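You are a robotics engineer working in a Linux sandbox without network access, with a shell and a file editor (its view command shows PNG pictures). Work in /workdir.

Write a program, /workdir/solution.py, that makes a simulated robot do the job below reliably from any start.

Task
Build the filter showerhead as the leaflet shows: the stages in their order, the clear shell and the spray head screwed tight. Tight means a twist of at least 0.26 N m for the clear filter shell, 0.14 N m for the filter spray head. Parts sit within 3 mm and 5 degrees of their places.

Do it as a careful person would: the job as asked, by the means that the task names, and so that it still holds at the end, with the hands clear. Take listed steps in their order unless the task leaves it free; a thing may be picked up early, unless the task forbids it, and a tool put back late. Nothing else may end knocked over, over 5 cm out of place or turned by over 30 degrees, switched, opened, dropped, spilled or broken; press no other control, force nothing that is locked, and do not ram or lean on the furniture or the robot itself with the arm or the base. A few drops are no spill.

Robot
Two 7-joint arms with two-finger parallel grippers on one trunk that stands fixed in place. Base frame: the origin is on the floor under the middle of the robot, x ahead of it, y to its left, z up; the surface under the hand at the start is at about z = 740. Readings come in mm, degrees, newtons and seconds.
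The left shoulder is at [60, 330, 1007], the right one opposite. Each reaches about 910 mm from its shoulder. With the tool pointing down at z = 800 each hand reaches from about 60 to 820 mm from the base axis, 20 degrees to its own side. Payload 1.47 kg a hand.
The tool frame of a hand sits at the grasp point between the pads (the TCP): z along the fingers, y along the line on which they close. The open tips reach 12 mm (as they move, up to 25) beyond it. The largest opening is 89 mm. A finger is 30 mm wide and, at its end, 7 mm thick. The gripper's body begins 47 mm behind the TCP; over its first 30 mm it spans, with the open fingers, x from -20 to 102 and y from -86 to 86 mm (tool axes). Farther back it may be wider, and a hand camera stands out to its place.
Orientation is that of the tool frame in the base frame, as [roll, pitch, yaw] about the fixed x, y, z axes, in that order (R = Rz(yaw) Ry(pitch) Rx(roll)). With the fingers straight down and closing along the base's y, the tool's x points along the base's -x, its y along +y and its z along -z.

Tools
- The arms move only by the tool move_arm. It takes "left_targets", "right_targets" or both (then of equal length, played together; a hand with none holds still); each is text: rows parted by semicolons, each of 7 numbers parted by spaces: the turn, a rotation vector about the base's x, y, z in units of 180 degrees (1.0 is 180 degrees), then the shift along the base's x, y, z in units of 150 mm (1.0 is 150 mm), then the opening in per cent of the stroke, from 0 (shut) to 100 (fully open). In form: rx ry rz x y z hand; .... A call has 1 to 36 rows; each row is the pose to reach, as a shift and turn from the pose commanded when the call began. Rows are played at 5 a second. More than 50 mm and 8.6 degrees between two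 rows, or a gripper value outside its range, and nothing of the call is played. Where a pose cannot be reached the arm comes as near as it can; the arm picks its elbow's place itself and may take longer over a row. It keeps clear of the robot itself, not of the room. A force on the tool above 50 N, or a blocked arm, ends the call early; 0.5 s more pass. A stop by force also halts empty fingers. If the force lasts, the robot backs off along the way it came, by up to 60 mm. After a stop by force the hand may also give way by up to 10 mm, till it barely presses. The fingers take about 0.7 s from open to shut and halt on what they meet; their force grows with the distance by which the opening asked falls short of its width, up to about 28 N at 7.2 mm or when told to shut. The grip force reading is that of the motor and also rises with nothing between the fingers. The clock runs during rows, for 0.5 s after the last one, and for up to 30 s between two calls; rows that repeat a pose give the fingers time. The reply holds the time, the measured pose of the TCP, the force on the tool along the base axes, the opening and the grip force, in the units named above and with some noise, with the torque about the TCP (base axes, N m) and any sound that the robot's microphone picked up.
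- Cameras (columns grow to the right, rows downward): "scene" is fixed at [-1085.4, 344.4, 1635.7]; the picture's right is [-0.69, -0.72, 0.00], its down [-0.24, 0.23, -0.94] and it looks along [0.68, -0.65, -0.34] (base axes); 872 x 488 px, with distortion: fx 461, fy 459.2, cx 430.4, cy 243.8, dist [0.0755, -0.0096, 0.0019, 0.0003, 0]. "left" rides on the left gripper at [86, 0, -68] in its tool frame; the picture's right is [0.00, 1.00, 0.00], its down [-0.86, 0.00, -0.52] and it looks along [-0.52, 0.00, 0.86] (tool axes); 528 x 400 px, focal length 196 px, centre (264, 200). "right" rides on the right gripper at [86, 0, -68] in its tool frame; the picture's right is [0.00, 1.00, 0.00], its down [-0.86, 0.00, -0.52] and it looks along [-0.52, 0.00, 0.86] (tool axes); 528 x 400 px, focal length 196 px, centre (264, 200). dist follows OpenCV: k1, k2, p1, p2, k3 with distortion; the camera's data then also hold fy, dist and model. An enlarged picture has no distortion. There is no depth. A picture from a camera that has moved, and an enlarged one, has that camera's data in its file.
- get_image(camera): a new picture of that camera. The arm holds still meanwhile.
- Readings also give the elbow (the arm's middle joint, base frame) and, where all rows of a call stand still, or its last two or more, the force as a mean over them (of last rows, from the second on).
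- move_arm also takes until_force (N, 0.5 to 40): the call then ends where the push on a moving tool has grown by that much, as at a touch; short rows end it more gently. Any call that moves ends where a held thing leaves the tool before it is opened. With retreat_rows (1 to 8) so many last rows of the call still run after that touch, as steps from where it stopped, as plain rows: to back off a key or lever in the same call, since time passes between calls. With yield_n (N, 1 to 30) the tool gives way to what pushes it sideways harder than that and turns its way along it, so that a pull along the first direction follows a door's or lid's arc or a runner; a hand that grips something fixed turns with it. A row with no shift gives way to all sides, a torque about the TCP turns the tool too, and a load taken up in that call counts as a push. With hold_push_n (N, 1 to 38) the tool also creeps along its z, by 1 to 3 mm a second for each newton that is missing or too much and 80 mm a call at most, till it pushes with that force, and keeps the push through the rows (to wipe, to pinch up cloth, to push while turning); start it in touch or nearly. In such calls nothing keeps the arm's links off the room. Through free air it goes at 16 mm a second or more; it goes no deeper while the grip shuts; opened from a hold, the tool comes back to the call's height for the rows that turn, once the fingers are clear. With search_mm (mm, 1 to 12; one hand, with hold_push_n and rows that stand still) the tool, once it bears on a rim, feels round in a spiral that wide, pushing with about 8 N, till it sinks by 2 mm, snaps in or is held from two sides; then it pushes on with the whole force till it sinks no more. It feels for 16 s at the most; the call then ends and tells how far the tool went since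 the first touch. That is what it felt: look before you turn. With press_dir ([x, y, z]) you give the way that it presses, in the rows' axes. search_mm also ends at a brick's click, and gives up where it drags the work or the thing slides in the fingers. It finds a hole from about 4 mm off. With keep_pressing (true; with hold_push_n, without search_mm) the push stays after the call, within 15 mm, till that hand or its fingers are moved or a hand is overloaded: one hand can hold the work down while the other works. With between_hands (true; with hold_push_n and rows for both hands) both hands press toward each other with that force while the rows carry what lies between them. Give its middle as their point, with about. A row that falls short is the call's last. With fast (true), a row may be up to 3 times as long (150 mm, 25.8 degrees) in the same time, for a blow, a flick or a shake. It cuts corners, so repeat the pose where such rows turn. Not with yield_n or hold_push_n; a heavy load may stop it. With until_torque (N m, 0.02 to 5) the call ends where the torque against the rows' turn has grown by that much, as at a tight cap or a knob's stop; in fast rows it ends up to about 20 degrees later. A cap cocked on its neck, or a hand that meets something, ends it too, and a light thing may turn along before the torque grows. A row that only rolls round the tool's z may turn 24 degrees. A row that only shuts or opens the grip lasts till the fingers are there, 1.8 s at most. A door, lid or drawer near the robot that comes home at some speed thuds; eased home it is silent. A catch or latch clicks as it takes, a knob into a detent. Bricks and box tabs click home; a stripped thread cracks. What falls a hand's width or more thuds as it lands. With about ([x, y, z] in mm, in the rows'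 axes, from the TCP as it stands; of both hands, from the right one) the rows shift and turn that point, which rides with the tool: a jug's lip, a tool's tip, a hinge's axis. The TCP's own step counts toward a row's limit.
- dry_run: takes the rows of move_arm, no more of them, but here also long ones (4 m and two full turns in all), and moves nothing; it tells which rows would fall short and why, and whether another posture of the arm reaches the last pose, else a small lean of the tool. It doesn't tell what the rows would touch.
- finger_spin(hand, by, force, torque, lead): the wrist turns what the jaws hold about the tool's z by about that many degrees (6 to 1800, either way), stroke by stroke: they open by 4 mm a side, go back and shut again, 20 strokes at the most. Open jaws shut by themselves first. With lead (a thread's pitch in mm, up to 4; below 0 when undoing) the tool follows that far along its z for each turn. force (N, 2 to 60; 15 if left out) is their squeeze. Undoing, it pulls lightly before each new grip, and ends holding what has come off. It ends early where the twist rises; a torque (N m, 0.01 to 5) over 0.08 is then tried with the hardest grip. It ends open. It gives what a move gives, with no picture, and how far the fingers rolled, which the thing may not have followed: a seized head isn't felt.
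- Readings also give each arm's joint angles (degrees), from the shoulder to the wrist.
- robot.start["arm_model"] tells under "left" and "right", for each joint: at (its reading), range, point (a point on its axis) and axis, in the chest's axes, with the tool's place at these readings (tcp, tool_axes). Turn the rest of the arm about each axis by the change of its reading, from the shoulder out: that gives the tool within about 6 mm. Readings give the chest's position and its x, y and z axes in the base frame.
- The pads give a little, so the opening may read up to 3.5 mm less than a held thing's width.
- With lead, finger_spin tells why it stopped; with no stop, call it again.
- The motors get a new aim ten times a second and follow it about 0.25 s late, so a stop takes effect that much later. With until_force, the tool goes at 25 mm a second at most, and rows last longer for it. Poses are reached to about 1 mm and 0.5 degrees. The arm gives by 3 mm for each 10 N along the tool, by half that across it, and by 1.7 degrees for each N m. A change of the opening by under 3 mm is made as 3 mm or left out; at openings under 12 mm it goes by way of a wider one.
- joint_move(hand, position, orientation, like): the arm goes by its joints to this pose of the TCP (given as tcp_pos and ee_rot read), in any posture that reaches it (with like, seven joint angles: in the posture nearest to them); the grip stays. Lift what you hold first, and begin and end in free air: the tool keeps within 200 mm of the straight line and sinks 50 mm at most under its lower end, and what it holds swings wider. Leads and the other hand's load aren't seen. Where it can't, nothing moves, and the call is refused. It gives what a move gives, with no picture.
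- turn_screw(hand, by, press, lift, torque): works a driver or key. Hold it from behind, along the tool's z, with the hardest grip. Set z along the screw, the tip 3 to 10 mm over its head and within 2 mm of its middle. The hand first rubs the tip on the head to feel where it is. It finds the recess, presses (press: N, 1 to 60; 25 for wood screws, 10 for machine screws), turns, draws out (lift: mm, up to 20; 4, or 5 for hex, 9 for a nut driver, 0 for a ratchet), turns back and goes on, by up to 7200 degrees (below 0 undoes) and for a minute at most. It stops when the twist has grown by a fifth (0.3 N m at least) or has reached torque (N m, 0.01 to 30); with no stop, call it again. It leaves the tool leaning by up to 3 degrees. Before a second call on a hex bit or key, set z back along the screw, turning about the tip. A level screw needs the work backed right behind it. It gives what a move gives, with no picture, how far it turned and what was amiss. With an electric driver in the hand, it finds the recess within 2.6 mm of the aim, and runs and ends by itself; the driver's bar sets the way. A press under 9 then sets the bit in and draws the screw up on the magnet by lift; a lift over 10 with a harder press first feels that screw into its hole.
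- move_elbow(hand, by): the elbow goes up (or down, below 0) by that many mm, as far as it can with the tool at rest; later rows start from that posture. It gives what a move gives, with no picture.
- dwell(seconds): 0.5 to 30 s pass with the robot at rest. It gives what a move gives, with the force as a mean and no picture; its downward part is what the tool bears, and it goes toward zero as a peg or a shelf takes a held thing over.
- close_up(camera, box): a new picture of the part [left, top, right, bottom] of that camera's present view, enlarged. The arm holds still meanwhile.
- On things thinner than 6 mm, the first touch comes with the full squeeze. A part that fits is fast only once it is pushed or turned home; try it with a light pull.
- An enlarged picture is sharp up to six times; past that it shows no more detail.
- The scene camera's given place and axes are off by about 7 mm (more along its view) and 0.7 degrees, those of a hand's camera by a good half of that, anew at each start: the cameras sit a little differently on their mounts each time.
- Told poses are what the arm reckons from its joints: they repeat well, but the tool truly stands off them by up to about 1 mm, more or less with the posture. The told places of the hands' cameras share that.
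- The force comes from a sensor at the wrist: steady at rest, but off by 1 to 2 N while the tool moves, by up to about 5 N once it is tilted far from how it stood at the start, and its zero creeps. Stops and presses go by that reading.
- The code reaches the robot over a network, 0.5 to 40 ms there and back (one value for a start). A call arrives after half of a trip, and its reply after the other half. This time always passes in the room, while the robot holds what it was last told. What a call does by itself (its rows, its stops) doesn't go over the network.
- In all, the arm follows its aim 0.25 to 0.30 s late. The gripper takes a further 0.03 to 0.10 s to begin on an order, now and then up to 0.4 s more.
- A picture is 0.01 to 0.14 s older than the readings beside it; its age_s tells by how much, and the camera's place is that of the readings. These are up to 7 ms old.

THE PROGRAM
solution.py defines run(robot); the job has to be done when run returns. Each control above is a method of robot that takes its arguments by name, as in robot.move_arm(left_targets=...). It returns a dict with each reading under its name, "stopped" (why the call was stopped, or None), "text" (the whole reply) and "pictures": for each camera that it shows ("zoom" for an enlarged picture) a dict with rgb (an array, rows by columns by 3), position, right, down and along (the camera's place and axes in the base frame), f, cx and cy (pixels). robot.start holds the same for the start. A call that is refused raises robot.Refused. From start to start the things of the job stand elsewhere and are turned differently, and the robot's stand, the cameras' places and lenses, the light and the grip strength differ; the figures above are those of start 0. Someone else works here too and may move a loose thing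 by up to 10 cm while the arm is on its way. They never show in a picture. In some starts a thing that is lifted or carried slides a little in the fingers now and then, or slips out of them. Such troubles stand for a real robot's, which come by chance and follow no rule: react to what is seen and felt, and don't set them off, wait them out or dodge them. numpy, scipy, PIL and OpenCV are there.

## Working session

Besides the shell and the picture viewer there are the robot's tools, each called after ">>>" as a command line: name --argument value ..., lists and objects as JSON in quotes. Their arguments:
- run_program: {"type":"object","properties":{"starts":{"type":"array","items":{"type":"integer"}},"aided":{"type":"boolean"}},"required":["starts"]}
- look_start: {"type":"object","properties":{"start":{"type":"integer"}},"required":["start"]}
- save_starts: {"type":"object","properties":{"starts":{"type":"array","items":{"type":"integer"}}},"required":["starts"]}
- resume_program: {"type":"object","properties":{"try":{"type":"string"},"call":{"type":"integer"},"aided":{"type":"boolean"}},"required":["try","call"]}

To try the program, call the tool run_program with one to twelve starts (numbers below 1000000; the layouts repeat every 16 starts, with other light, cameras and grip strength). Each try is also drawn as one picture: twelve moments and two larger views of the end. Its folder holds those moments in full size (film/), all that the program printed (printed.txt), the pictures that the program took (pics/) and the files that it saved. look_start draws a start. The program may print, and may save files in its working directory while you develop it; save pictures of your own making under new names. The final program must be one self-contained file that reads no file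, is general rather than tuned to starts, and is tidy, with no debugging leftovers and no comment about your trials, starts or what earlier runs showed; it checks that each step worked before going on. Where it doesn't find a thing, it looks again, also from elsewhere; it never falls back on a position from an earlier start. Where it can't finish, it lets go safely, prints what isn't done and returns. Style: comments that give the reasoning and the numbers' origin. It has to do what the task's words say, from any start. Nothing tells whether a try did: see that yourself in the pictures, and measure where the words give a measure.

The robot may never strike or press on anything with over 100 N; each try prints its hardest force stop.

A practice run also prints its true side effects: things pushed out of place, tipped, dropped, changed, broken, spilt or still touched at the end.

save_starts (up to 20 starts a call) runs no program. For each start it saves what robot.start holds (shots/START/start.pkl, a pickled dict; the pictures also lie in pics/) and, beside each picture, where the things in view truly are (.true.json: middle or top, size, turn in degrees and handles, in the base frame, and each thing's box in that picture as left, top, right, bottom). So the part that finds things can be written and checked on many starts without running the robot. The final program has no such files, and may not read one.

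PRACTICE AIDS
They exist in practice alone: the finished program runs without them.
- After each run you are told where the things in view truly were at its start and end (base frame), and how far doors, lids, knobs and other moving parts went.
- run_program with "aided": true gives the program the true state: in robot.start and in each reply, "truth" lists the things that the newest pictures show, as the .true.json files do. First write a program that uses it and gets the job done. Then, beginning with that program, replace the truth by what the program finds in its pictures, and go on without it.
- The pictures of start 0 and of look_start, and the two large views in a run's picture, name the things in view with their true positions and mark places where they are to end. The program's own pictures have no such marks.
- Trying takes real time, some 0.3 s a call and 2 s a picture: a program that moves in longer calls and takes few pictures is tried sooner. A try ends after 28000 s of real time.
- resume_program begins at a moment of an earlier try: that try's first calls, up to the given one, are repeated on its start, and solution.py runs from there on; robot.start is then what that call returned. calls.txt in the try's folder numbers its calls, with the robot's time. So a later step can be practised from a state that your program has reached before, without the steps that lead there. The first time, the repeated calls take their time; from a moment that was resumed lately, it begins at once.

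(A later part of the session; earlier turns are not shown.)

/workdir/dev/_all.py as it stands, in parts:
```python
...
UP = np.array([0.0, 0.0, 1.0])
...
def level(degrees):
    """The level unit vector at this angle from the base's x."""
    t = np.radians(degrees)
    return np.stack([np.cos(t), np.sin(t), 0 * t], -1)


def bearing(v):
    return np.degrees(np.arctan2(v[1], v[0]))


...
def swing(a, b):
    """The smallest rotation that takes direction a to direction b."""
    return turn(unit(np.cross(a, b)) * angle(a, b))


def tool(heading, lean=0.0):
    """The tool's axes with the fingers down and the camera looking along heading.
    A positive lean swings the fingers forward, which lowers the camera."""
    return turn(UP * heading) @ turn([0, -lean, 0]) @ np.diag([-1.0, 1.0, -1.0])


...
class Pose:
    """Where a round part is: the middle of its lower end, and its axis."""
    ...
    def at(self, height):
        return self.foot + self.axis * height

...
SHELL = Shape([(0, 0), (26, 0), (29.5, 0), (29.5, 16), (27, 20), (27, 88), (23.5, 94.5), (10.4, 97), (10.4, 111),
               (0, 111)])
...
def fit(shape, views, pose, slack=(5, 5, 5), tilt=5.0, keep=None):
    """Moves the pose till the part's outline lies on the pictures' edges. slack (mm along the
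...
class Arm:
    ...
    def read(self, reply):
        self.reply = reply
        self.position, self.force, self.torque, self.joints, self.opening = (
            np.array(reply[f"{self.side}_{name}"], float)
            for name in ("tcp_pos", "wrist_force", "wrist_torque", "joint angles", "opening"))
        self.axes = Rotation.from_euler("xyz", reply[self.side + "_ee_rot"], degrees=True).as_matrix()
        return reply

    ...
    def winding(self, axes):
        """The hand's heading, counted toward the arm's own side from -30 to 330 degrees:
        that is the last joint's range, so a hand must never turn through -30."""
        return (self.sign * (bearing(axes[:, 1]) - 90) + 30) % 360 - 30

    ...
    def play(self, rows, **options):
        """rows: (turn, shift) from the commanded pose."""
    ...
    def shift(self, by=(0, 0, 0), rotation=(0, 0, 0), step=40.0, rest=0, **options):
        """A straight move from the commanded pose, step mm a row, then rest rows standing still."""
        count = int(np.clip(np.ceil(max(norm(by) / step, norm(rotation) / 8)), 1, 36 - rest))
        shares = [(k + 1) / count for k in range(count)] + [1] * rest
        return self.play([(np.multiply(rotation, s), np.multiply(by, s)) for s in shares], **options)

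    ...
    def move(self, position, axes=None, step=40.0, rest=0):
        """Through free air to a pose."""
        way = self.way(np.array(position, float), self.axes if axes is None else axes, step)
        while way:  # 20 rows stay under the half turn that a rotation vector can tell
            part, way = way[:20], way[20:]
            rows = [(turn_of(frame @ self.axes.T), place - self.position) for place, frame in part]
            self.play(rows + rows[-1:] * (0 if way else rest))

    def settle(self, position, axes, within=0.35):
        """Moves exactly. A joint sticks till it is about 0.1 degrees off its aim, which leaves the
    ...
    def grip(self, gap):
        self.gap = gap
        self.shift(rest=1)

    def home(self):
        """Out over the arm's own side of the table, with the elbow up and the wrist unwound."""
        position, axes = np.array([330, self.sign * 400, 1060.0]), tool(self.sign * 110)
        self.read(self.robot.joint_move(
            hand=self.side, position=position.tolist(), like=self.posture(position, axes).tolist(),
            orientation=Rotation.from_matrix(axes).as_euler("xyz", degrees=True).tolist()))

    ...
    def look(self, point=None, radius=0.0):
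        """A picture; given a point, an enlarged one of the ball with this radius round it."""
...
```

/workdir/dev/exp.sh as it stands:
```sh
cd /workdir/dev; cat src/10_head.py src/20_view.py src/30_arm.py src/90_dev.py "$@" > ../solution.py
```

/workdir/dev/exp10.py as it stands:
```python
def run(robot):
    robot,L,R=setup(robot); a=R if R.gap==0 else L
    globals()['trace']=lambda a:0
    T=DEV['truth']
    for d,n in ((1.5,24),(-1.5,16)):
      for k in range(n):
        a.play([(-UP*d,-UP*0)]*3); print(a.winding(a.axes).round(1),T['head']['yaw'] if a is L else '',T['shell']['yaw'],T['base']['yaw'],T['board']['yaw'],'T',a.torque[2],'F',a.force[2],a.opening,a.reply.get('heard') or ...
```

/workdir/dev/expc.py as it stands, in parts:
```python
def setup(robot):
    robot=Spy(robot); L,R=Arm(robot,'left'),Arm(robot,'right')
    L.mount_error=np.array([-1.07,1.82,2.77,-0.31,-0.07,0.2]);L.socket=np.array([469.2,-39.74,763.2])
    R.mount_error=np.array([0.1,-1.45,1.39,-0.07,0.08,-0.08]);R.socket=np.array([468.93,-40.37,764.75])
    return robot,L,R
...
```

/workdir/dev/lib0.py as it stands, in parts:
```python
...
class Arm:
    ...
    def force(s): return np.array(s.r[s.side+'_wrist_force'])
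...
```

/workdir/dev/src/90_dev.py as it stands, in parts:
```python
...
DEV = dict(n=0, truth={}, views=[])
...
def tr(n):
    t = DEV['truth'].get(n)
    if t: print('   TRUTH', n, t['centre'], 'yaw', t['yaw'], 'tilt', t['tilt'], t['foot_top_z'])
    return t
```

>>> resume_program --try "runs/023_start6" --call 386 --aided true

```text
start 6: the program ran to its end; ended at 577 s after 41 calls; force stops 0; side effects: sf shell is still touched; picture: runs/027_start6/film.png
truly, at the start (base frame, mm): shower filter base middle [340.0, 6.0, 809.0], turned -81.0 degrees; filter housing seal middle [359.0, 84.0, 757.0], turned -90.0 degrees; steel filter screen middle [359.0, 175.0, 758.0], turned -90.0 degrees; cotton filter stage middle [578.0, -199.0, 755.0], turned -50.0 degrees; copper filter stage middle [507.0, 267.0, 747.0], turned 11.0 degrees; carbon filter stage middle [386.0, -134.0, 755.0], turned 153.0 degrees; mineral filter stage middle [477.0, 158.0, 755.0], turned 78.0 degrees; steel filter screen middle [359.0, -255.0, 758.0], turned -90.0 degrees; flow restrictor middle [438.0, -137.0, 757.0], turned -26.0 degrees; clear filter shell middle [566.0, -114.0, 776.0], turned -123.0 degrees; filter spray head middle [586.0, 222.0, 780.0], turned -98.0 degrees; brown work board middle [444.0, -40.0, 752.0], turned -90.0 degrees; shower filter leaflet middle [749.0, -10.0, 873.0], turned -93.0 degrees
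truly, at the end (base frame, mm): shower filter base middle [469.0, -40.0, 809.0], turned -87.0 degrees; filter housing seal middle [470.0, -40.0, 780.0], turned -86.0 degrees; steel filter screen middle [469.0, -40.0, 794.0], turned -66.0 degrees; cotton filter stage middle [469.0, -41.0, 803.0], turned -97.0 degrees; copper filter stage middle [469.0, -40.0, 817.0], turned 16.0 degrees; carbon filter stage middle [469.0, -40.0, 831.0], turned -110.0 degrees; mineral filter stage middle [469.0, -40.0, 845.0], turned 80.0 degrees; steel filter screen middle [469.0, -40.0, 854.0], turned -87.0 degrees; flow restrictor middle [438.0, -137.0, 757.0], turned -26.0 degrees; clear filter shell middle [469.0, -40.0, 837.0], turned 39.0 degrees; filter spray head middle [586.0, 222.0, 780.0], turned -98.0 degrees; brown work board middle [444.0, -40.0, 752.0], turned -90.0 degrees; shower filter leaflet middle [749.0, -10.0, 873.0], turned -93.0 degrees; purple work board middle [524.0, -50.0, 536.0], turned -90.0 degrees
  #1 __init__<setup l t530.2 p[ 330.1  400.1 1060.4] h110 F[-0.7 -0.1  0.4] T[ 0.01 -0.11  0.01] op80.4 g0.0
  #1 __init__<setup r t530.2 p[468.6 -39.4 861.6] h261 F[0.6 0.3 0.7] T[0.03 0.04 0.48] op54.5 g28.2
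262.9  33.0 -94.0 -90.0 T 0.46 F 1.2 54.5 
264.2  33.0 -93.0 -90.0 T 0.44 F 0.5 54.0 
265.8  33.0 -93.0 -90.0 T 0.41 F 0.7 54.0 
267.3  33.0 -93.0 -90.0 T 0.32 F 0.7 54.0 
269.0  33.0 -93.0 -90.0 T 0.28 F 0.7 53.6 
270.5  32.0 -93.0 -90.0 T 0.46 F 0.7 53.6 
271.6  32.0 -94.0 -90.0 T 0.52 F 0.8 53.2 
272.9  32.0 -94.0 -90.0 T 0.68 F 0.7 53.6 
274.1  31.0 -94.0 -90.0 T 0.76 F 0.8 53.6 
275.9  31.0 -94.0 -90.0 T 0.74 F 1.1 53.6 
277.3  31.0 -94.0 -90.0 T 0.74 F 0.9 54.0 
278.9  31.0 -94.0 -90.0 T 0.69 F 1.1 54.0 
280.3  31.0 -94.0 -90.0 T 0.67 F 0.9 54.5 
282.1  31.0 -94.0 -90.0 T 0.62 F 1.0 54.5 
283.7  31.0 -94.0 -90.0 T 0.58 F 0.7 54.5 
285.2  31.0 -94.0 -90.0 T 0.55 F 0.8 54.5 
286.6  31.0 -94.0 -90.0 T 0.51 F 0.9 54.5 
288.4  31.0 -94.0 -90.0 T 0.46 F 1.1 54.0 
289.8  31.0 -93.0 -90.0 T 0.43 F 1.0 54.0 
291.3  31.0 -93.0 -90.0 T 0.34 F 1.0 54.0 
293.0  31.0 -93.0 -90.0 T 0.31 F 1.0 53.6 
294.5  31.0 -93.0 -90.0 T 0.34 F 0.9 53.6 
295.6  30.0 -94.0 -90.0 T 0.51 F 0.4 53.2 
296.8  30.0 -94.0 -90.0 T 0.61 F 0.9 53.6 
296.5  31.0 -93.0 -90.0 T 0.13 F 0.8 53.6 
295.2  32.0 -92.0 -90.0 T 0.02 F 0.7 53.6 
293.7  33.0 -91.0 -90.0 T 0.02 F 0.7 53.6 
292.2  35.0 -89.0 -90.0 T 0.03 F 1.1 53.6 
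290.5  37.0 -87.0 -90.0 T 0.03 F 1.0 53.6 
289.7  37.0 -87.0 -90.0 T -0.34 F 1.0 53.6 
288.6  37.0 -87.0 -90.0 T -0.48 F 0.9 53.2 
287.1  38.0 -86.0 -90.0 T -0.65 F 0.8 53.6 
285.8  38.0 -86.0 -90.0 T -0.7 F 1.2 53.6 
284.5  38.0 -86.0 -90.0 T -0.7 F 0.9 54.0 
282.9  38.0 -86.0 -90.0 T -0.69 F 0.7 54.0 
281.1  38.0 -86.0 -90.0 T -0.62 F 1.0 54.0 
279.6  38.0 -86.0 -90.0 T -0.58 F 0.9 54.5 
278.0  38.0 -86.0 -90.0 T -0.53 F 0.8 54.5 
276.4  39.0 -86.0 -90.0 T -0.49 F 0.8 54.5 
274.9  39.0 -87.0 -90.0 T -0.46 F 1.2 54.5
```

>>> resume_program --try "runs/026_start6" --call 513 --aided true

```text
start 6: the program crashed; ended at 783 s after 2 calls; force stops 0; side effects: sf head is still touched; picture: runs/028_start6/film.png
truly, at the start (base frame, mm): shower filter base middle [340.0, 6.0, 809.0], turned -81.0 degrees; filter housing seal middle [359.0, 84.0, 757.0], turned -90.0 degrees; steel filter screen middle [359.0, 175.0, 758.0], turned -90.0 degrees; cotton filter stage middle [578.0, -199.0, 755.0], turned -50.0 degrees; copper filter stage middle [507.0, 267.0, 747.0], turned 11.0 degrees; carbon filter stage middle [386.0, -134.0, 755.0], turned 153.0 degrees; mineral filter stage middle [477.0, 158.0, 755.0], turned 78.0 degrees; steel filter screen middle [359.0, -255.0, 758.0], turned -90.0 degrees; flow restrictor middle [438.0, -137.0, 757.0], turned -26.0 degrees; clear filter shell middle [566.0, -114.0, 776.0], turned -123.0 degrees; filter spray head middle [586.0, 222.0, 780.0], turned -98.0 degrees; brown work board middle [444.0, -40.0, 752.0], turned -90.0 degrees; shower filter leaflet middle [749.0, -10.0, 873.0], turned -93.0 degrees
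truly, at the end (base frame, mm): shower filter base middle [469.0, -40.0, 809.0], turned -93.0 degrees; filter housing seal middle [470.0, -40.0, 780.0], turned -93.0 degrees; steel filter screen middle [469.0, -40.0, 794.0], turned -73.0 degrees; cotton filter stage middle [469.0, -41.0, 803.0], turned -104.0 degrees; copper filter stage middle [469.0, -40.0, 817.0], turned 9.0 degrees; carbon filter stage middle [470.0, -41.0, 831.0], turned -117.0 degrees; mineral filter stage middle [470.0, -40.0, 845.0], turned 73.0 degrees; steel filter screen middle [469.0, -40.0, 854.0], turned -93.0 degrees; clear filter shell middle [469.0, -40.0, 837.0], turned 32.0 degrees; filter spray head middle [469.0, -40.0, 916.0], turned 162.0 degrees; brown work board middle [444.0, -40.0, 752.0], turned -90.0 degrees; shower filter leaflet middle [749.0, -10.0, 873.0], turned -93.0 degrees; purple work board middle [524.0, -50.0, 536.0], turned -90.0 degrees
  #1 __init__<setup l t782.0 p[469.4 -40.4 949.8] h260 F[-0.4  0.   0.5] T[-0.02 -0.04  0.17] op57.2 g27.8
  #1 __init__<setup r t782.0 p[ 469.3 -164.1  978.6] h270 F[0.2 0.  0.4] T[-0.04  0.02  0.05] op88.8 g0.1
Traceback (most recent call last):
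  File "solution.py", line 546, in run
    a.play([(-UP*d,-UP*0)]*3); print(a.winding(a.axes).round(1),T['head']['yaw'] if a is L else '',T['shell']['yaw'],T['base']['yaw'],T['board']['yaw'],'T',a.torque[2],'F',a.force[2],a.opening,a.reply.get('heard') or '')
                                                                ~^^^^^^^^
KeyError: 'head'
```

```bash
cd /workdir && sed -i "s/    T=DEV\['truth'\]/    T=DEV['truth']; R.look()/; s/((1.5,24),(-1.5,16))/((3,30),)/" dev/exp10.py; bash dev/exp.sh expc.py exp10.py
```

```text
(no output)
```

>>> resume_program --try "runs/026_start6" --call 513 --aided true

```text
start 6: the program ran to its end; ended at 817 s after 32 calls; force stops 0; side effects: sf head is still touched; picture: runs/029_start6/film.png
truly, at the start (base frame, mm): shower filter base middle [340.0, 6.0, 809.0], turned -81.0 degrees; filter housing seal middle [359.0, 84.0, 757.0], turned -90.0 degrees; steel filter screen middle [359.0, 175.0, 758.0], turned -90.0 degrees; cotton filter stage middle [578.0, -199.0, 755.0], turned -50.0 degrees; copper filter stage middle [507.0, 267.0, 747.0], turned 11.0 degrees; carbon filter stage middle [386.0, -134.0, 755.0], turned 153.0 degrees; mineral filter stage middle [477.0, 158.0, 755.0], turned 78.0 degrees; steel filter screen middle [359.0, -255.0, 758.0], turned -90.0 degrees; flow restrictor middle [438.0, -137.0, 757.0], turned -26.0 degrees; clear filter shell middle [566.0, -114.0, 776.0], turned -123.0 degrees; filter spray head middle [586.0, 222.0, 780.0], turned -98.0 degrees; brown work board middle [444.0, -40.0, 752.0], turned -90.0 degrees; shower filter leaflet middle [749.0, -10.0, 873.0], turned -93.0 degrees
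truly, at the end (base frame, mm): shower filter base middle [469.0, -40.0, 809.0], turned -94.0 degrees; filter housing seal middle [470.0, -40.0, 780.0], turned -95.0 degrees; steel filter screen middle [469.0, -40.0, 794.0], turned -73.0 degrees; cotton filter stage middle [469.0, -41.0, 803.0], turned -105.0 degrees; copper filter stage middle [469.0, -40.0, 817.0], turned 9.0 degrees; carbon filter stage middle [470.0, -40.0, 831.0], turned -118.0 degrees; mineral filter stage middle [470.0, -40.0, 845.0], turned 73.0 degrees; steel filter screen middle [469.0, -40.0, 854.0], turned -94.0 degrees; clear filter shell middle [469.0, -40.0, 837.0], turned 23.0 degrees; filter spray head middle [469.0, -40.0, 916.0], turned 143.0 degrees; brown work board middle [444.0, -40.0, 752.0], turned -90.0 degrees; shower filter leaflet middle [749.0, -10.0, 873.0], turned -93.0 degrees; purple work board middle [524.0, -50.0, 536.0], turned -90.0 degrees
  #1 __init__<setup l t782.0 p[469.4 -40.4 949.8] h260 F[-0.4  0.   0.5] T[-0.02 -0.04  0.17] op57.2 g27.8
  #1 __init__<setup r t782.0 p[ 469.3 -164.1  978.6] h270 F[0.2 0.  0.4] T[-0.04  0.02  0.05] op88.8 g0.1
257.1 160.0 32.0 -93.0 -90.0 T 0.2 F 0.6 57.2 
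254.2 157.0 32.0 -93.0 -90.0 T 0.24 F 0.4 57.2 
251.2 154.0 32.0 -93.0 -90.0 T 0.24 F 0.6 57.2 
248.1 151.0 32.0 -93.0 -90.0 T 0.22 F 0.4 57.2 
245.4 148.0 29.0 -94.0 -90.0 T 0.48 F 0.3 57.2 
243.1 146.0 27.0 -94.0 -90.0 T 0.73 F 0.4 57.2 
240.1 145.0 26.0 -94.0 -90.0 T 0.81 F 0.4 57.6 
237.1 145.0 26.0 -94.0 -90.0 T 0.68 F 0.6 57.6 
233.9 145.0 26.0 -94.0 -90.0 T 0.64 F 0.4 57.6 
230.6 145.0 26.0 -94.0 -90.0 T 0.57 F 0.5 57.6 
227.5 145.0 26.0 -93.0 -90.0 T 0.36 F 0.6 57.2 
224.6 145.0 26.0 -94.0 -90.0 T 0.52 F 0.6 56.8 
222.2 145.0 25.0 -94.0 -90.0 T 0.79 F 0.3 56.8 
219.3 144.0 25.0 -94.0 -90.0 T 0.92 F 0.4 57.2 
216.3 144.0 25.0 -94.0 -90.0 T 0.81 F 0.6 57.6 
213.1 144.0 25.0 -94.0 -90.0 T 0.7 F 0.4 57.6 
210.1 144.0 25.0 -94.0 -90.0 T 0.63 F 0.6 57.6 
206.6 144.0 25.0 -94.0 -90.0 T 0.55 F 0.5 57.6 
203.5 144.0 25.0 -93.0 -90.0 T 0.35 F 0.6 57.2 
200.8 144.0 25.0 -94.0 -90.0 T 0.56 F 0.5 56.8 
198.3 144.0 25.0 -94.0 -90.0 T 0.79 F 0.5 56.8 
195.3 143.0 24.0 -94.0 -90.0 T 0.97 F 0.5 57.2 
192.2 143.0 24.0 -94.0 -90.0 T 0.78 F 0.4 57.6 
188.9 143.0 24.0 -94.0 -90.0 T 0.67 F 0.4 57.6 
185.7 143.0 24.0 -94.0 -90.0 T 0.6 F 0.4 57.6 
182.6 143.0 24.0 -94.0 -90.0 T 0.53 F 0.3 57.6 
179.4 143.0 24.0 -94.0 -90.0 T 0.42 F 0.6 57.2 
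176.9 143.0 24.0 -94.0 -90.0 T 0.64 F 0.5 56.8 
174.3 143.0 24.0 -94.0 -90.0 T 0.91 F 0.5 57.2 
171.2 143.0 23.0 -94.0 -90.0 T 0.98 F 0.6 57.6
```

```bash
cd /workdir && cat > dev/exp11.py <<'E'
def run(robot):
    robot,L,R=setup(robot); globals()['trace']=lambda a:0
    R.home(); a=L; T=DEV['truth']
    P=Pose([609.1,-76.8,778],[-.56,-.83,-.035]); hd=bearing(-P.axis)
    Rt=tool(hd,10); a.gap=80; a.move(P.at(60)+UP*170,Rt); a.move(P.at(60)+UP*80,Rt,rest=2)
    P=fit(SHELL,[a.look(P.at(55),70)],P); print(P)
    a.settle(P.at(60)+UP*60,Rt,1); a.shift(-UP*58,step=10,until_force=6); a.grip(0); a.shift(UP*30,step=10); a.shift(UP*150,rest=2)
    held=Pose(Rt.T@(-P.axis*60-UP*2),Rt.T@P.axis)
    def inhand():
        Q=Pose(a.position+a.axes@held.foot,a.axes@held.axis); Q2=fit(SHELL,[a.look(Q.at(55),70)],Q); print('held',Q,'->',Q2,Q2.at(55.5)); tr('shell')
        return Pose((Q2.foot-a.position)@a.axes,Q2.axis@a.axes)
    B=Pose(a.socket-UP*16)
    Rt=tool(72,-80); Rt=swing(Rt@held.axis,UP)@Rt
    a.move(B.at(175)-Rt@held.foot,Rt); a.move(B.at(135)-Rt@held.foot,Rt,rest=2); held=inhand()
    Rt=swing(Rt@held.axis,UP)@Rt
    a.settle(B.at(60)-Rt@held.foot,Rt); a.shift(-UP*25,step=5,until_force=6); tr('shell')
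    L.grip(80); L.shift(level(72)*60); L.shift(UP*150); tr('shell'); L.home()
    a=R; B=Pose(a.socket-UP*16); P=Pose(B.at(43)); a.gap=70; tot=0
    for stroke in range(6):
        Rt=tool(-10); 
        if stroke==0:
            a.move(P.at(170),Rt,rest=2); print(fit(SHELL,[a.look(P.at(70),60)],P)); a.settle(P.at(140),Rt); a.shift(-UP*60,step=10,until_force=6)
        else: a.settle(np.r_[B.foot[:2],a.position[2]],Rt,0.6)
        a.grip(0)
        for k in range(2):
            s=a.play([(-UP*4*j,-UP*3*4*j/360) for j in range(1,33)],until_torque=0.12)
            if s or abs(a.force[2])>15: break
        tot+=a.winding(a.axes)-10; print(tot,a.force,a.torque); tr('shell')
        if s: break
        a.grip(70)
    for k in range(24):
        a.play([(-UP*1,-UP*0)]*3); print(a.winding(a.axes).round(1),T['shell']['yaw'],T['base']['yaw'],'T',a.torque[2],'F',a.force[2],a.opening,a.reply.get('heard') or '')
    tr('shell')
E
bash dev/exp.sh expc.py exp11.py
```

```text
(no output)
```

>>> resume_program --try "runs/008_start6" --call 69 --aided true

```text
start 6: the program ran to its end; ended at 293 s after 82 calls; force stops 0; side effects: sf shell is still touched; picture: runs/030_start6/film.png
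truly, at the start (base frame, mm): shower filter base middle [340.0, 6.0, 809.0], turned -81.0 degrees; filter housing seal middle [359.0, 84.0, 757.0], turned -90.0 degrees; steel filter screen middle [359.0, 175.0, 758.0], turned -90.0 degrees; cotton filter stage middle [578.0, -199.0, 755.0], turned -50.0 degrees; copper filter stage middle [507.0, 267.0, 747.0], turned 11.0 degrees; carbon filter stage middle [386.0, -134.0, 755.0], turned 153.0 degrees; mineral filter stage middle [477.0, 158.0, 755.0], turned 78.0 degrees; steel filter screen middle [359.0, -255.0, 758.0], turned -90.0 degrees; flow restrictor middle [438.0, -137.0, 757.0], turned -26.0 degrees; clear filter shell middle [566.0, -114.0, 776.0], turned -123.0 degrees; filter spray head middle [586.0, 222.0, 780.0], turned -98.0 degrees; brown work board middle [444.0, -40.0, 752.0], turned -90.0 degrees; shower filter leaflet middle [749.0, -10.0, 873.0], turned -93.0 degrees
truly, at the end (base frame, mm): shower filter base middle [469.0, -40.0, 809.0], turned -93.0 degrees; filter housing seal middle [359.0, 84.0, 757.0], turned -90.0 degrees; steel filter screen middle [359.0, 175.0, 758.0], turned -90.0 degrees; cotton filter stage middle [578.0, -199.0, 755.0], turned -50.0 degrees; copper filter stage middle [507.0, 267.0, 747.0], turned 11.0 degrees; carbon filter stage middle [386.0, -134.0, 755.0], turned 153.0 degrees; mineral filter stage middle [477.0, 158.0, 755.0], turned 78.0 degrees; steel filter screen middle [359.0, -255.0, 758.0], turned -90.0 degrees; flow restrictor middle [438.0, -137.0, 757.0], turned -26.0 degrees; clear filter shell middle [469.0, -40.0, 837.0], turned 38.0 degrees; filter spray head middle [586.0, 222.0, 780.0], turned -98.0 degrees; brown work board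 middle [444.0, -40.0, 752.0], turned -90.0 degrees; shower filter leaflet middle [749.0, -10.0, 873.0], turned -93.0 degrees; purple work board middle [524.0, -50.0, 536.0], turned -90.0 degrees
  #1 __init__<setup l t105.9 p[ 329.9  399.8 1059.7] h110 F[-0.1  0.   0.3] T[-0.02 -0.01  0.01] op88.8 g0.0
  #1 __init__<setup r t105.9 p[468.  -40.4 922.3] h99 F[0.2 0.2 0. ] T[-0.04  0.02  0.01] op40.0 g0.1
[609.98 -75.81 777.04] axis [-0.56 -0.83 -0.03] fit 0.87
held [469.37 -39.99 881.57] axis [0.01 0.   1.  ] fit 0.00 -> [469.45 -40.14 881.96] axis [0.01 0.   1.  ] fit 0.81 [469.79 -40.04 937.46]
   TRUTH shell [470.0, -40.0, 938.0] yaw 41.0 tilt 0 [882.0, 994.0]
   TRUTH shell [469.0, -40.0, 846.0] yaw 41.0 tilt 0 [791.0, 902.0]
   TRUTH shell [469.0, -40.0, 846.0] yaw 41.0 tilt 0 [791.0, 902.0]
[468.93 -40.32 792.  ] axis [-0.  0.  1.] fit 0.88
255.60000000000002 [-1.1  1.8  0. ] [0.12 0.04 0.06]
   TRUTH shell [469.0, -41.0, 844.0] yaw 146.0 tilt 0 [789.0, 900.0]
511.5006981331186 [ 0.  -0.5  0.5] [ 0.05 -0.02  0.02]
   TRUTH shell [469.0, -40.0, 842.0] yaw -110.0 tilt 0 [787.0, 898.0]
767.2006981331186 [-1.3  0.7  3.2] [0.07 0.05 0.06]
   TRUTH shell [469.0, -41.0, 840.0] yaw -6.0 tilt 0 [784.0, 896.0]
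1023.1006981331186 [0.6 2.5 2.5] [ 0.07 -0.06  0.06]
   TRUTH shell [469.0, -40.0, 838.0] yaw 98.0 tilt 0 [782.0, 894.0]
1061.3006981331187 [-0.1 -0.4  0.7] [-0.02 -0.03  0.01]
   TRUTH shell [469.0, -40.0, 838.0] yaw 60.0 tilt 0 [782.0, 893.0]
49.2 59.0 -92.0 T 0.03 F 0.4 54.0 
50.2 58.0 -93.0 T 0.03 F 0.5 54.0 
50.9 58.0 -93.0 T 0.19 F 0.4 54.0 
51.9 56.0 -93.0 T 0.2 F 0.7 54.0 
53.0 55.0 -93.0 T 0.22 F 0.6 54.0 
54.0 54.0 -93.0 T 0.22 F 0.5 54.0 
54.8 54.0 -93.0 T 0.25 F 0.7 54.0 
55.7 53.0 -93.0 T 0.25 F 0.7 54.0 
56.7 52.0 -93.0 T 0.27 F 0.5 54.0 
57.8 51.0 -93.0 T 0.26 F 0.5 54.0 
58.8 50.0 -93.0 T 0.3 F 0.5 54.0 
59.9 49.0 -93.0 T 0.29 F 0.4 54.0 
60.8 48.0 -93.0 T 0.32 F 0.7 54.0 
61.8 47.0 -93.0 T 0.33 F 0.7 54.5 
62.7 46.0 -93.0 T 0.35 F 0.3 54.5 
63.7 45.0 -93.0 T 0.35 F 0.8 54.5 
64.6 44.0 -93.0 T 0.39 F 0.5 54.5 
65.5 43.0 -93.0 T 0.36 F 0.4 54.5 
66.7 42.0 -93.0 T 0.37 F 0.9 54.5 
67.6 41.0 -93.0 T 0.38 F 1.1 54.5 
68.5 40.0 -93.0 T 0.38 F 0.5 54.5 
69.4 39.0 -93.0 T 0.38 F 0.3 54.5 
70.4 38.0 -93.0 T 0.63 F 0.6 54.5 
71.3 38.0 -93.0 T 0.64 F 0.7 54.5 
   TRUTH shell [469.0, -40.0, 837.0] yaw 38.0 tilt 0 [782.0, 893.0]
```

```bash
cd /workdir
cat > dev/exp12.py <<'E'
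def run(robot):
    robot,L,R=setup(robot); globals()['trace']=lambda a:0; T=DEV['truth']
    R.home(); L.grip(80); L.shift(level(72)*60); L.shift(UP*150); tr('shell'); L.home()
    a=R; B=Pose(a.socket-UP*16); P=Pose(B.at(43)); a.gap=70; tot=0
    for stroke in range(6):
        Rt=tool(-10); 
        if stroke==0:
            a.move(P.at(170),Rt,rest=2); print(fit(SHELL,[a.look(P.at(70),60)],P)); a.settle(P.at(140),Rt); a.shift(-UP*60,step=10,until_force=6)
        else: a.settle(np.r_[B.foot[:2],a.position[2]],Rt,0.6)
        a.grip(0)
        if stroke==4: break
        for k in range(2):
            s=a.play([(-UP*4*j,-UP*3*4*j/360) for j in range(1,33)],until_torque=0.12)
            if s or abs(a.force[2])>15: break
        tot+=a.winding(a.axes)-10; print(tot,a.force,a.torque); tr('shell')
        if s: break
        a.grip(70)
    print('call',DEV['n'])
    for k in range(36):
        a.play([(-UP*2,-UP*2/120)]*3); print(a.winding(a.axes).round(1),T['shell']['yaw'],T['base']['yaw'],T['seal']['yaw'],T['shell']['centre'][2],'T',a.torque[2],'F',a.force[2],a.opening,a.reply.get('heard') or '')
    tr('shell');tr('seal')
E
bash dev/exp.sh expc.py exp12.py
```

```text
(no output)
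```

>>> resume_program --try "runs/021_start6" --call 294 --aided true

```text
start 6: the program ran to its end; ended at 571 s after 78 calls; force stops 0; side effects: sf shell is still touched; picture: runs/031_start6/film.png
truly, at the start (base frame, mm): shower filter base middle [340.0, 6.0, 809.0], turned -81.0 degrees; filter housing seal middle [359.0, 84.0, 757.0], turned -90.0 degrees; steel filter screen middle [359.0, 175.0, 758.0], turned -90.0 degrees; cotton filter stage middle [578.0, -199.0, 755.0], turned -50.0 degrees; copper filter stage middle [507.0, 267.0, 747.0], turned 11.0 degrees; carbon filter stage middle [386.0, -134.0, 755.0], turned 153.0 degrees; mineral filter stage middle [477.0, 158.0, 755.0], turned 78.0 degrees; steel filter screen middle [359.0, -255.0, 758.0], turned -90.0 degrees; flow restrictor middle [438.0, -137.0, 757.0], turned -26.0 degrees; clear filter shell middle [566.0, -114.0, 776.0], turned -123.0 degrees; filter spray head middle [586.0, 222.0, 780.0], turned -98.0 degrees; brown work board middle [444.0, -40.0, 752.0], turned -90.0 degrees; shower filter leaflet middle [749.0, -10.0, 873.0], turned -93.0 degrees
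truly, at the end (base frame, mm): shower filter base middle [469.0, -40.0, 809.0], turned -94.0 degrees; filter housing seal middle [470.0, -40.0, 780.0], turned -94.0 degrees; steel filter screen middle [470.0, -41.0, 794.0], turned -73.0 degrees; cotton filter stage middle [469.0, -40.0, 803.0], turned -105.0 degrees; copper filter stage middle [469.0, -41.0, 817.0], turned 9.0 degrees; carbon filter stage middle [469.0, -41.0, 831.0], turned -115.0 degrees; mineral filter stage middle [469.0, -41.0, 845.0], turned 77.0 degrees; steel filter screen middle [469.0, -40.0, 854.0], turned -91.0 degrees; flow restrictor middle [438.0, -137.0, 757.0], turned -26.0 degrees; clear filter shell middle [469.0, -40.0, 837.0], turned 32.0 degrees; filter spray head middle [586.0, 222.0, 780.0], turned -98.0 degrees; brown work board middle [444.0, -40.0, 752.0], turned -90.0 degrees; shower filter leaflet middle [749.0, -10.0, 873.0], turned -93.0 degrees; purple work board middle [524.0, -50.0, 536.0], turned -90.0 degrees
 993.3] h198 F[ 0.1 -0.3  0.5] T[ 0.03 -0.04  0.01] op88.8 g0.0
   TRUTH shell [470.0, -40.0, 846.0] yaw 41.0 tilt 0 [791.0, 902.0]
[469.69 -40.7  791.68] axis [-0.  0.  1.] fit 0.87
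255.90000000000003 [-0.3 -0.3  0.6] [ 0.02 -0.03  0.06]
   TRUTH shell [469.0, -40.0, 844.0] yaw 145.0 tilt 0 [789.0, 900.0]
512.0 [-0.1  0.3  1.1] [-0.04 -0.06  0.04]
   TRUTH shell [469.0, -40.0, 842.0] yaw -111.0 tilt 0 [787.0, 898.0]
768.000349067091 [-0.2  0.   0.7] [ 0.01 -0.03  0.04]
   TRUTH shell [469.0, -40.0, 840.0] yaw -7.0 tilt 0 [785.0, 896.0]
1024.0013962641103 [-0.1  0.5  0.6] [0.   0.03 0.07]
   TRUTH shell [469.0, -41.0, 838.0] yaw 97.0 tilt 0 [782.0, 894.0]
call 42
12.0 96.0 -93.0 -92.0 838.0 T 0.05 F 0.6 54.0 
14.0 94.0 -93.0 -92.0 838.0 T 0.05 F 0.8 54.0 
16.1 91.0 -93.0 -92.0 838.0 T 0.06 F 0.9 54.0 
17.9 90.0 -93.0 -92.0 838.0 T 0.06 F 0.9 54.0 
20.0 88.0 -93.0 -92.0 838.0 T 0.06 F 0.5 54.0 
22.1 85.0 -93.0 -92.0 838.0 T 0.07 F 0.7 54.0 
24.0 84.0 -93.0 -92.0 838.0 T 0.06 F 0.9 54.0 
25.9 82.0 -93.0 -92.0 838.0 T 0.06 F 1.0 54.0 
27.7 80.0 -93.0 -92.0 838.0 T 0.07 F 1.0 54.0 
29.9 78.0 -93.0 -92.0 838.0 T 0.06 F 0.5 54.0 
32.0 76.0 -93.0 -92.0 838.0 T 0.06 F 0.7 54.0 
34.0 74.0 -93.0 -92.0 838.0 T 0.06 F 1.1 54.0 
36.0 72.0 -93.0 -92.0 838.0 T 0.06 F 0.5 54.0 
38.1 69.0 -93.0 -92.0 838.0 T 0.06 F 0.7 54.0 
39.9 68.0 -93.0 -92.0 838.0 T 0.06 F 0.8 54.0 
42.0 66.0 -93.0 -92.0 838.0 T 0.06 F 0.5 54.0 
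44.1 63.0 -93.0 -92.0 838.0 T 0.05 F 0.5 54.0 
45.9 62.0 -93.0 -92.0 838.0 T 0.07 F 0.5 54.0 
48.0 60.0 -93.0 -92.0 838.0 T 0.07 F 0.7 54.0 
50.0 58.0 -93.0 -92.0 838.0 T 0.07 F 0.7 54.0 
52.1 55.0 -93.0 -92.0 838.0 T 0.05 F 0.8 54.0 
54.2 53.0 -93.0 -92.0 838.0 T 0.06 F 1.1 54.0 
56.0 52.0 -93.0 -92.0 838.0 T 0.07 F 0.7 54.0 
58.1 49.0 -93.0 -92.0 838.0 T 0.05 F 0.7 54.0 
60.0 48.0 -93.0 -92.0 838.0 T 0.06 F 1.4 54.0 
62.0 46.0 -93.0 -92.0 838.0 T 0.05 F 1.1 54.0 
64.1 43.0 -93.0 -92.0 838.0 T 0.05 F 0.9 54.0 
65.9 42.0 -93.0 -92.0 838.0 T 0.06 F 0.9 54.0 
68.0 40.0 -93.0 -93.0 837.0 T 0.06 F 1.1 54.0 
70.0 37.0 -93.0 -93.0 837.0 T 0.11 F 0.7 54.0 
71.8 36.0 -93.0 -93.0 837.0 T 0.18 F 0.7 54.0 
73.3 34.0 -93.0 -93.0 837.0 T 0.33 F 0.8 54.0 
74.9 33.0 -94.0 -93.0 837.0 T 0.55 F 0.7 54.0 
76.9 32.0 -94.0 -94.0 837.0 T 0.67 F 0.8 54.0 
79.1 32.0 -94.0 -94.0 837.0 T 0.56 F 1.1 54.5 
81.1 32.0 -94.0 -94.0 837.0 T 0.55 F 0.7 54.5 
   TRUTH shell [469.0, -40.0, 837.0] yaw 32.0 tilt 0 [782.0, 893.0]
   TRUTH seal [470.0, -40.0, 780.0] yaw -94.0 tilt 0 [778.0, 782.0]
```

```bash
cd /workdir && sed -n 125,130p runs/019_start6/calls.txt; python3 - <<'E'
s=open('dev/exp11.py').read()
s=s.replace("globals()['trace']=lambda a:0","globals()['trace']=lambda a:print(DEV['n'],[l for l in a.reply['text'].split(chr(10)) if 'heard' in l]) if 'heard' in a.reply['text'] else 0")
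open('dev/exp11.py','w').write(s)
E
bash dev/exp.sh expc.py exp11.py
```

```text
125 182.6 s move_arm
126 182.6 s close_up
127 184.2 s move_arm
128 184.2 s close_up
129 184.9 s move_arm
130 188.2 s move_arm
```

>>> resume_program --try "runs/019_start6" --call 128 --aided true

```text
start 6: the program ran to its end; ended at 373 s after 81 calls; force stops 0; side effects: sf shell is still touched; picture: runs/032_start6/film.png
truly, at the start (base frame, mm): shower filter base middle [340.0, 6.0, 809.0], turned -81.0 degrees; filter housing seal middle [359.0, 84.0, 757.0], turned -90.0 degrees; steel filter screen middle [359.0, 175.0, 758.0], turned -90.0 degrees; cotton filter stage middle [578.0, -199.0, 755.0], turned -50.0 degrees; copper filter stage middle [507.0, 267.0, 747.0], turned 11.0 degrees; carbon filter stage middle [386.0, -134.0, 755.0], turned 153.0 degrees; mineral filter stage middle [477.0, 158.0, 755.0], turned 78.0 degrees; steel filter screen middle [359.0, -255.0, 758.0], turned -90.0 degrees; flow restrictor middle [438.0, -137.0, 757.0], turned -26.0 degrees; clear filter shell middle [566.0, -114.0, 776.0], turned -123.0 degrees; filter spray head middle [586.0, 222.0, 780.0], turned -98.0 degrees; brown work board middle [444.0, -40.0, 752.0], turned -90.0 degrees; shower filter leaflet middle [749.0, -10.0, 873.0], turned -93.0 degrees
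truly, at the end (base frame, mm): shower filter base middle [469.0, -40.0, 809.0], turned -94.0 degrees; filter housing seal middle [470.0, -40.0, 780.0], turned -94.0 degrees; steel filter screen middle [359.0, 175.0, 758.0], turned -90.0 degrees; cotton filter stage middle [578.0, -199.0, 755.0], turned -50.0 degrees; copper filter stage middle [507.0, 267.0, 747.0], turned 11.0 degrees; carbon filter stage middle [386.0, -134.0, 755.0], turned 153.0 degrees; mineral filter stage middle [477.0, 158.0, 755.0], turned 78.0 degrees; steel filter screen middle [359.0, -255.0, 758.0], turned -90.0 degrees; flow restrictor middle [438.0, -137.0, 757.0], turned -26.0 degrees; clear filter shell middle [469.0, -40.0, 837.0], turned 32.0 degrees; filter spray head middle [586.0, 222.0, 780.0], turned -98.0 degrees; brown work board middle [444.0, -40.0, 752.0], turned -90.0 degrees; shower filter leaflet middle [749.0, -10.0, 873.0], turned -93.0 degrees; purple work board middle [524.0, -50.0, 536.0], turned -90.0 degrees
  #1 __init__<setup l t185.2 p[467.8 -39.3 922.8] h180 F[-0.1 -0.3  0. ] T[ 0.03 -0.01  0.05] op52.0 g0.0
  #1 __init__<setup r t185.2 p[ 331.  -399.6 1059.8] h110 F[ 0.  -0.7  0.5] T[ 0.1  -0.01  0.01] op40.0 g0.1
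[609.67 -75.9  777.53] axis [-0.56 -0.83 -0.03] fit 0.83
held [469.66 -39.51 881.56] axis [ 0. -0.  1.] fit 0.00 -> [469.79 -40.58 881.61] axis [-0. -0.  1.] fit 0.79 [469.76 -40.7  937.11]
   TRUTH shell [470.0, -40.0, 937.0] yaw 41.0 tilt 0 [882.0, 993.0]
   TRUTH shell [469.0, -40.0, 846.0] yaw 41.0 tilt 0 [791.0, 902.0]
   TRUTH shell [469.0, -40.0, 846.0] yaw 41.0 tilt 0 [791.0, 902.0]
[469.26 -40.13 791.99] axis [-0.  0.  1.] fit 0.85
256.1998254669862 [-0.2 -0.4  0.4] [ 0.1  -0.06  0.05]
   TRUTH shell [469.0, -40.0, 844.0] yaw 145.0 tilt 0 [789.0, 900.0]
512.0998254669862 [-0.2 -0.5  0.6] [ 0.08 -0.04  0.03]
   TRUTH shell [469.0, -40.0, 842.0] yaw -111.0 tilt 0 [787.0, 898.0]
768.1998254669862 [0.1 0.  0.4] [0.   0.   0.05]
   TRUTH shell [469.0, -40.0, 840.0] yaw -7.0 tilt 0 [785.0, 896.0]
1023.8012217502364 [-1.4 -0.9  0.9] [0.   0.02 0.05]
   TRUTH shell [469.0, -40.0, 838.0] yaw 97.0 tilt 0 [782.0, 893.0]
1085.3012217502364 [0.  0.  1.3] [ 0.01 -0.02  0.  ]
   TRUTH shell [469.0, -40.0, 837.0] yaw 36.0 tilt 0 [782.0, 893.0]
72.1 35.0 -92.0 T 0.04 F 0.8 54.0 
73.1 34.0 -93.0 T 0.05 F 0.5 54.0 
73.4 34.0 -93.0 T 0.4 F 0.6 54.0 
74.3 33.0 -94.0 T 0.59 F 0.3 54.0 
75.2 33.0 -94.0 T 0.64 F 0.5 54.0 
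76.2 33.0 -94.0 T 0.64 F 0.6 54.0 
77.2 33.0 -94.0 T 0.6 F 0.5 54.5 
78.2 33.0 -94.0 T 0.6 F 0.8 54.5 
79.3 32.0 -94.0 T 0.55 F 1.1 54.5 
80.4 32.0 -94.0 T 0.54 F 0.6 54.5 
81.3 32.0 -94.0 T 0.52 F 0.4 54.5 
82.5 32.0 -94.0 T 0.5 F 0.6 54.5 
83.4 32.0 -94.0 T 0.48 F 0.7 54.5 
84.7 32.0 -93.0 T 0.41 F 0.7 54.0 
85.5 32.0 -93.0 T 0.43 F 0.6 54.0 
86.8 32.0 -93.0 T 0.34 F 0.7 54.0 
87.8 32.0 -93.0 T 0.32 F 0.6 54.0 
88.8 32.0 -93.0 T 0.3 F 1.0 53.6 
89.9 32.0 -93.0 T 0.29 F 0.3 53.6 
90.7 32.0 -93.0 T 0.45 F 0.3 53.6 
91.3 32.0 -94.0 T 0.5 F 0.2 53.2 
92.4 32.0 -94.0 T 0.61 F 0.6 53.2 
93.2 32.0 -94.0 T 0.69 F 0.5 53.6 
94.0 32.0 -94.0 T 0.75 F 0.7 53.6 
   TRUTH shell [469.0, -40.0, 837.0] yaw 32.0 tilt 0 [782.0, 893.0]
```

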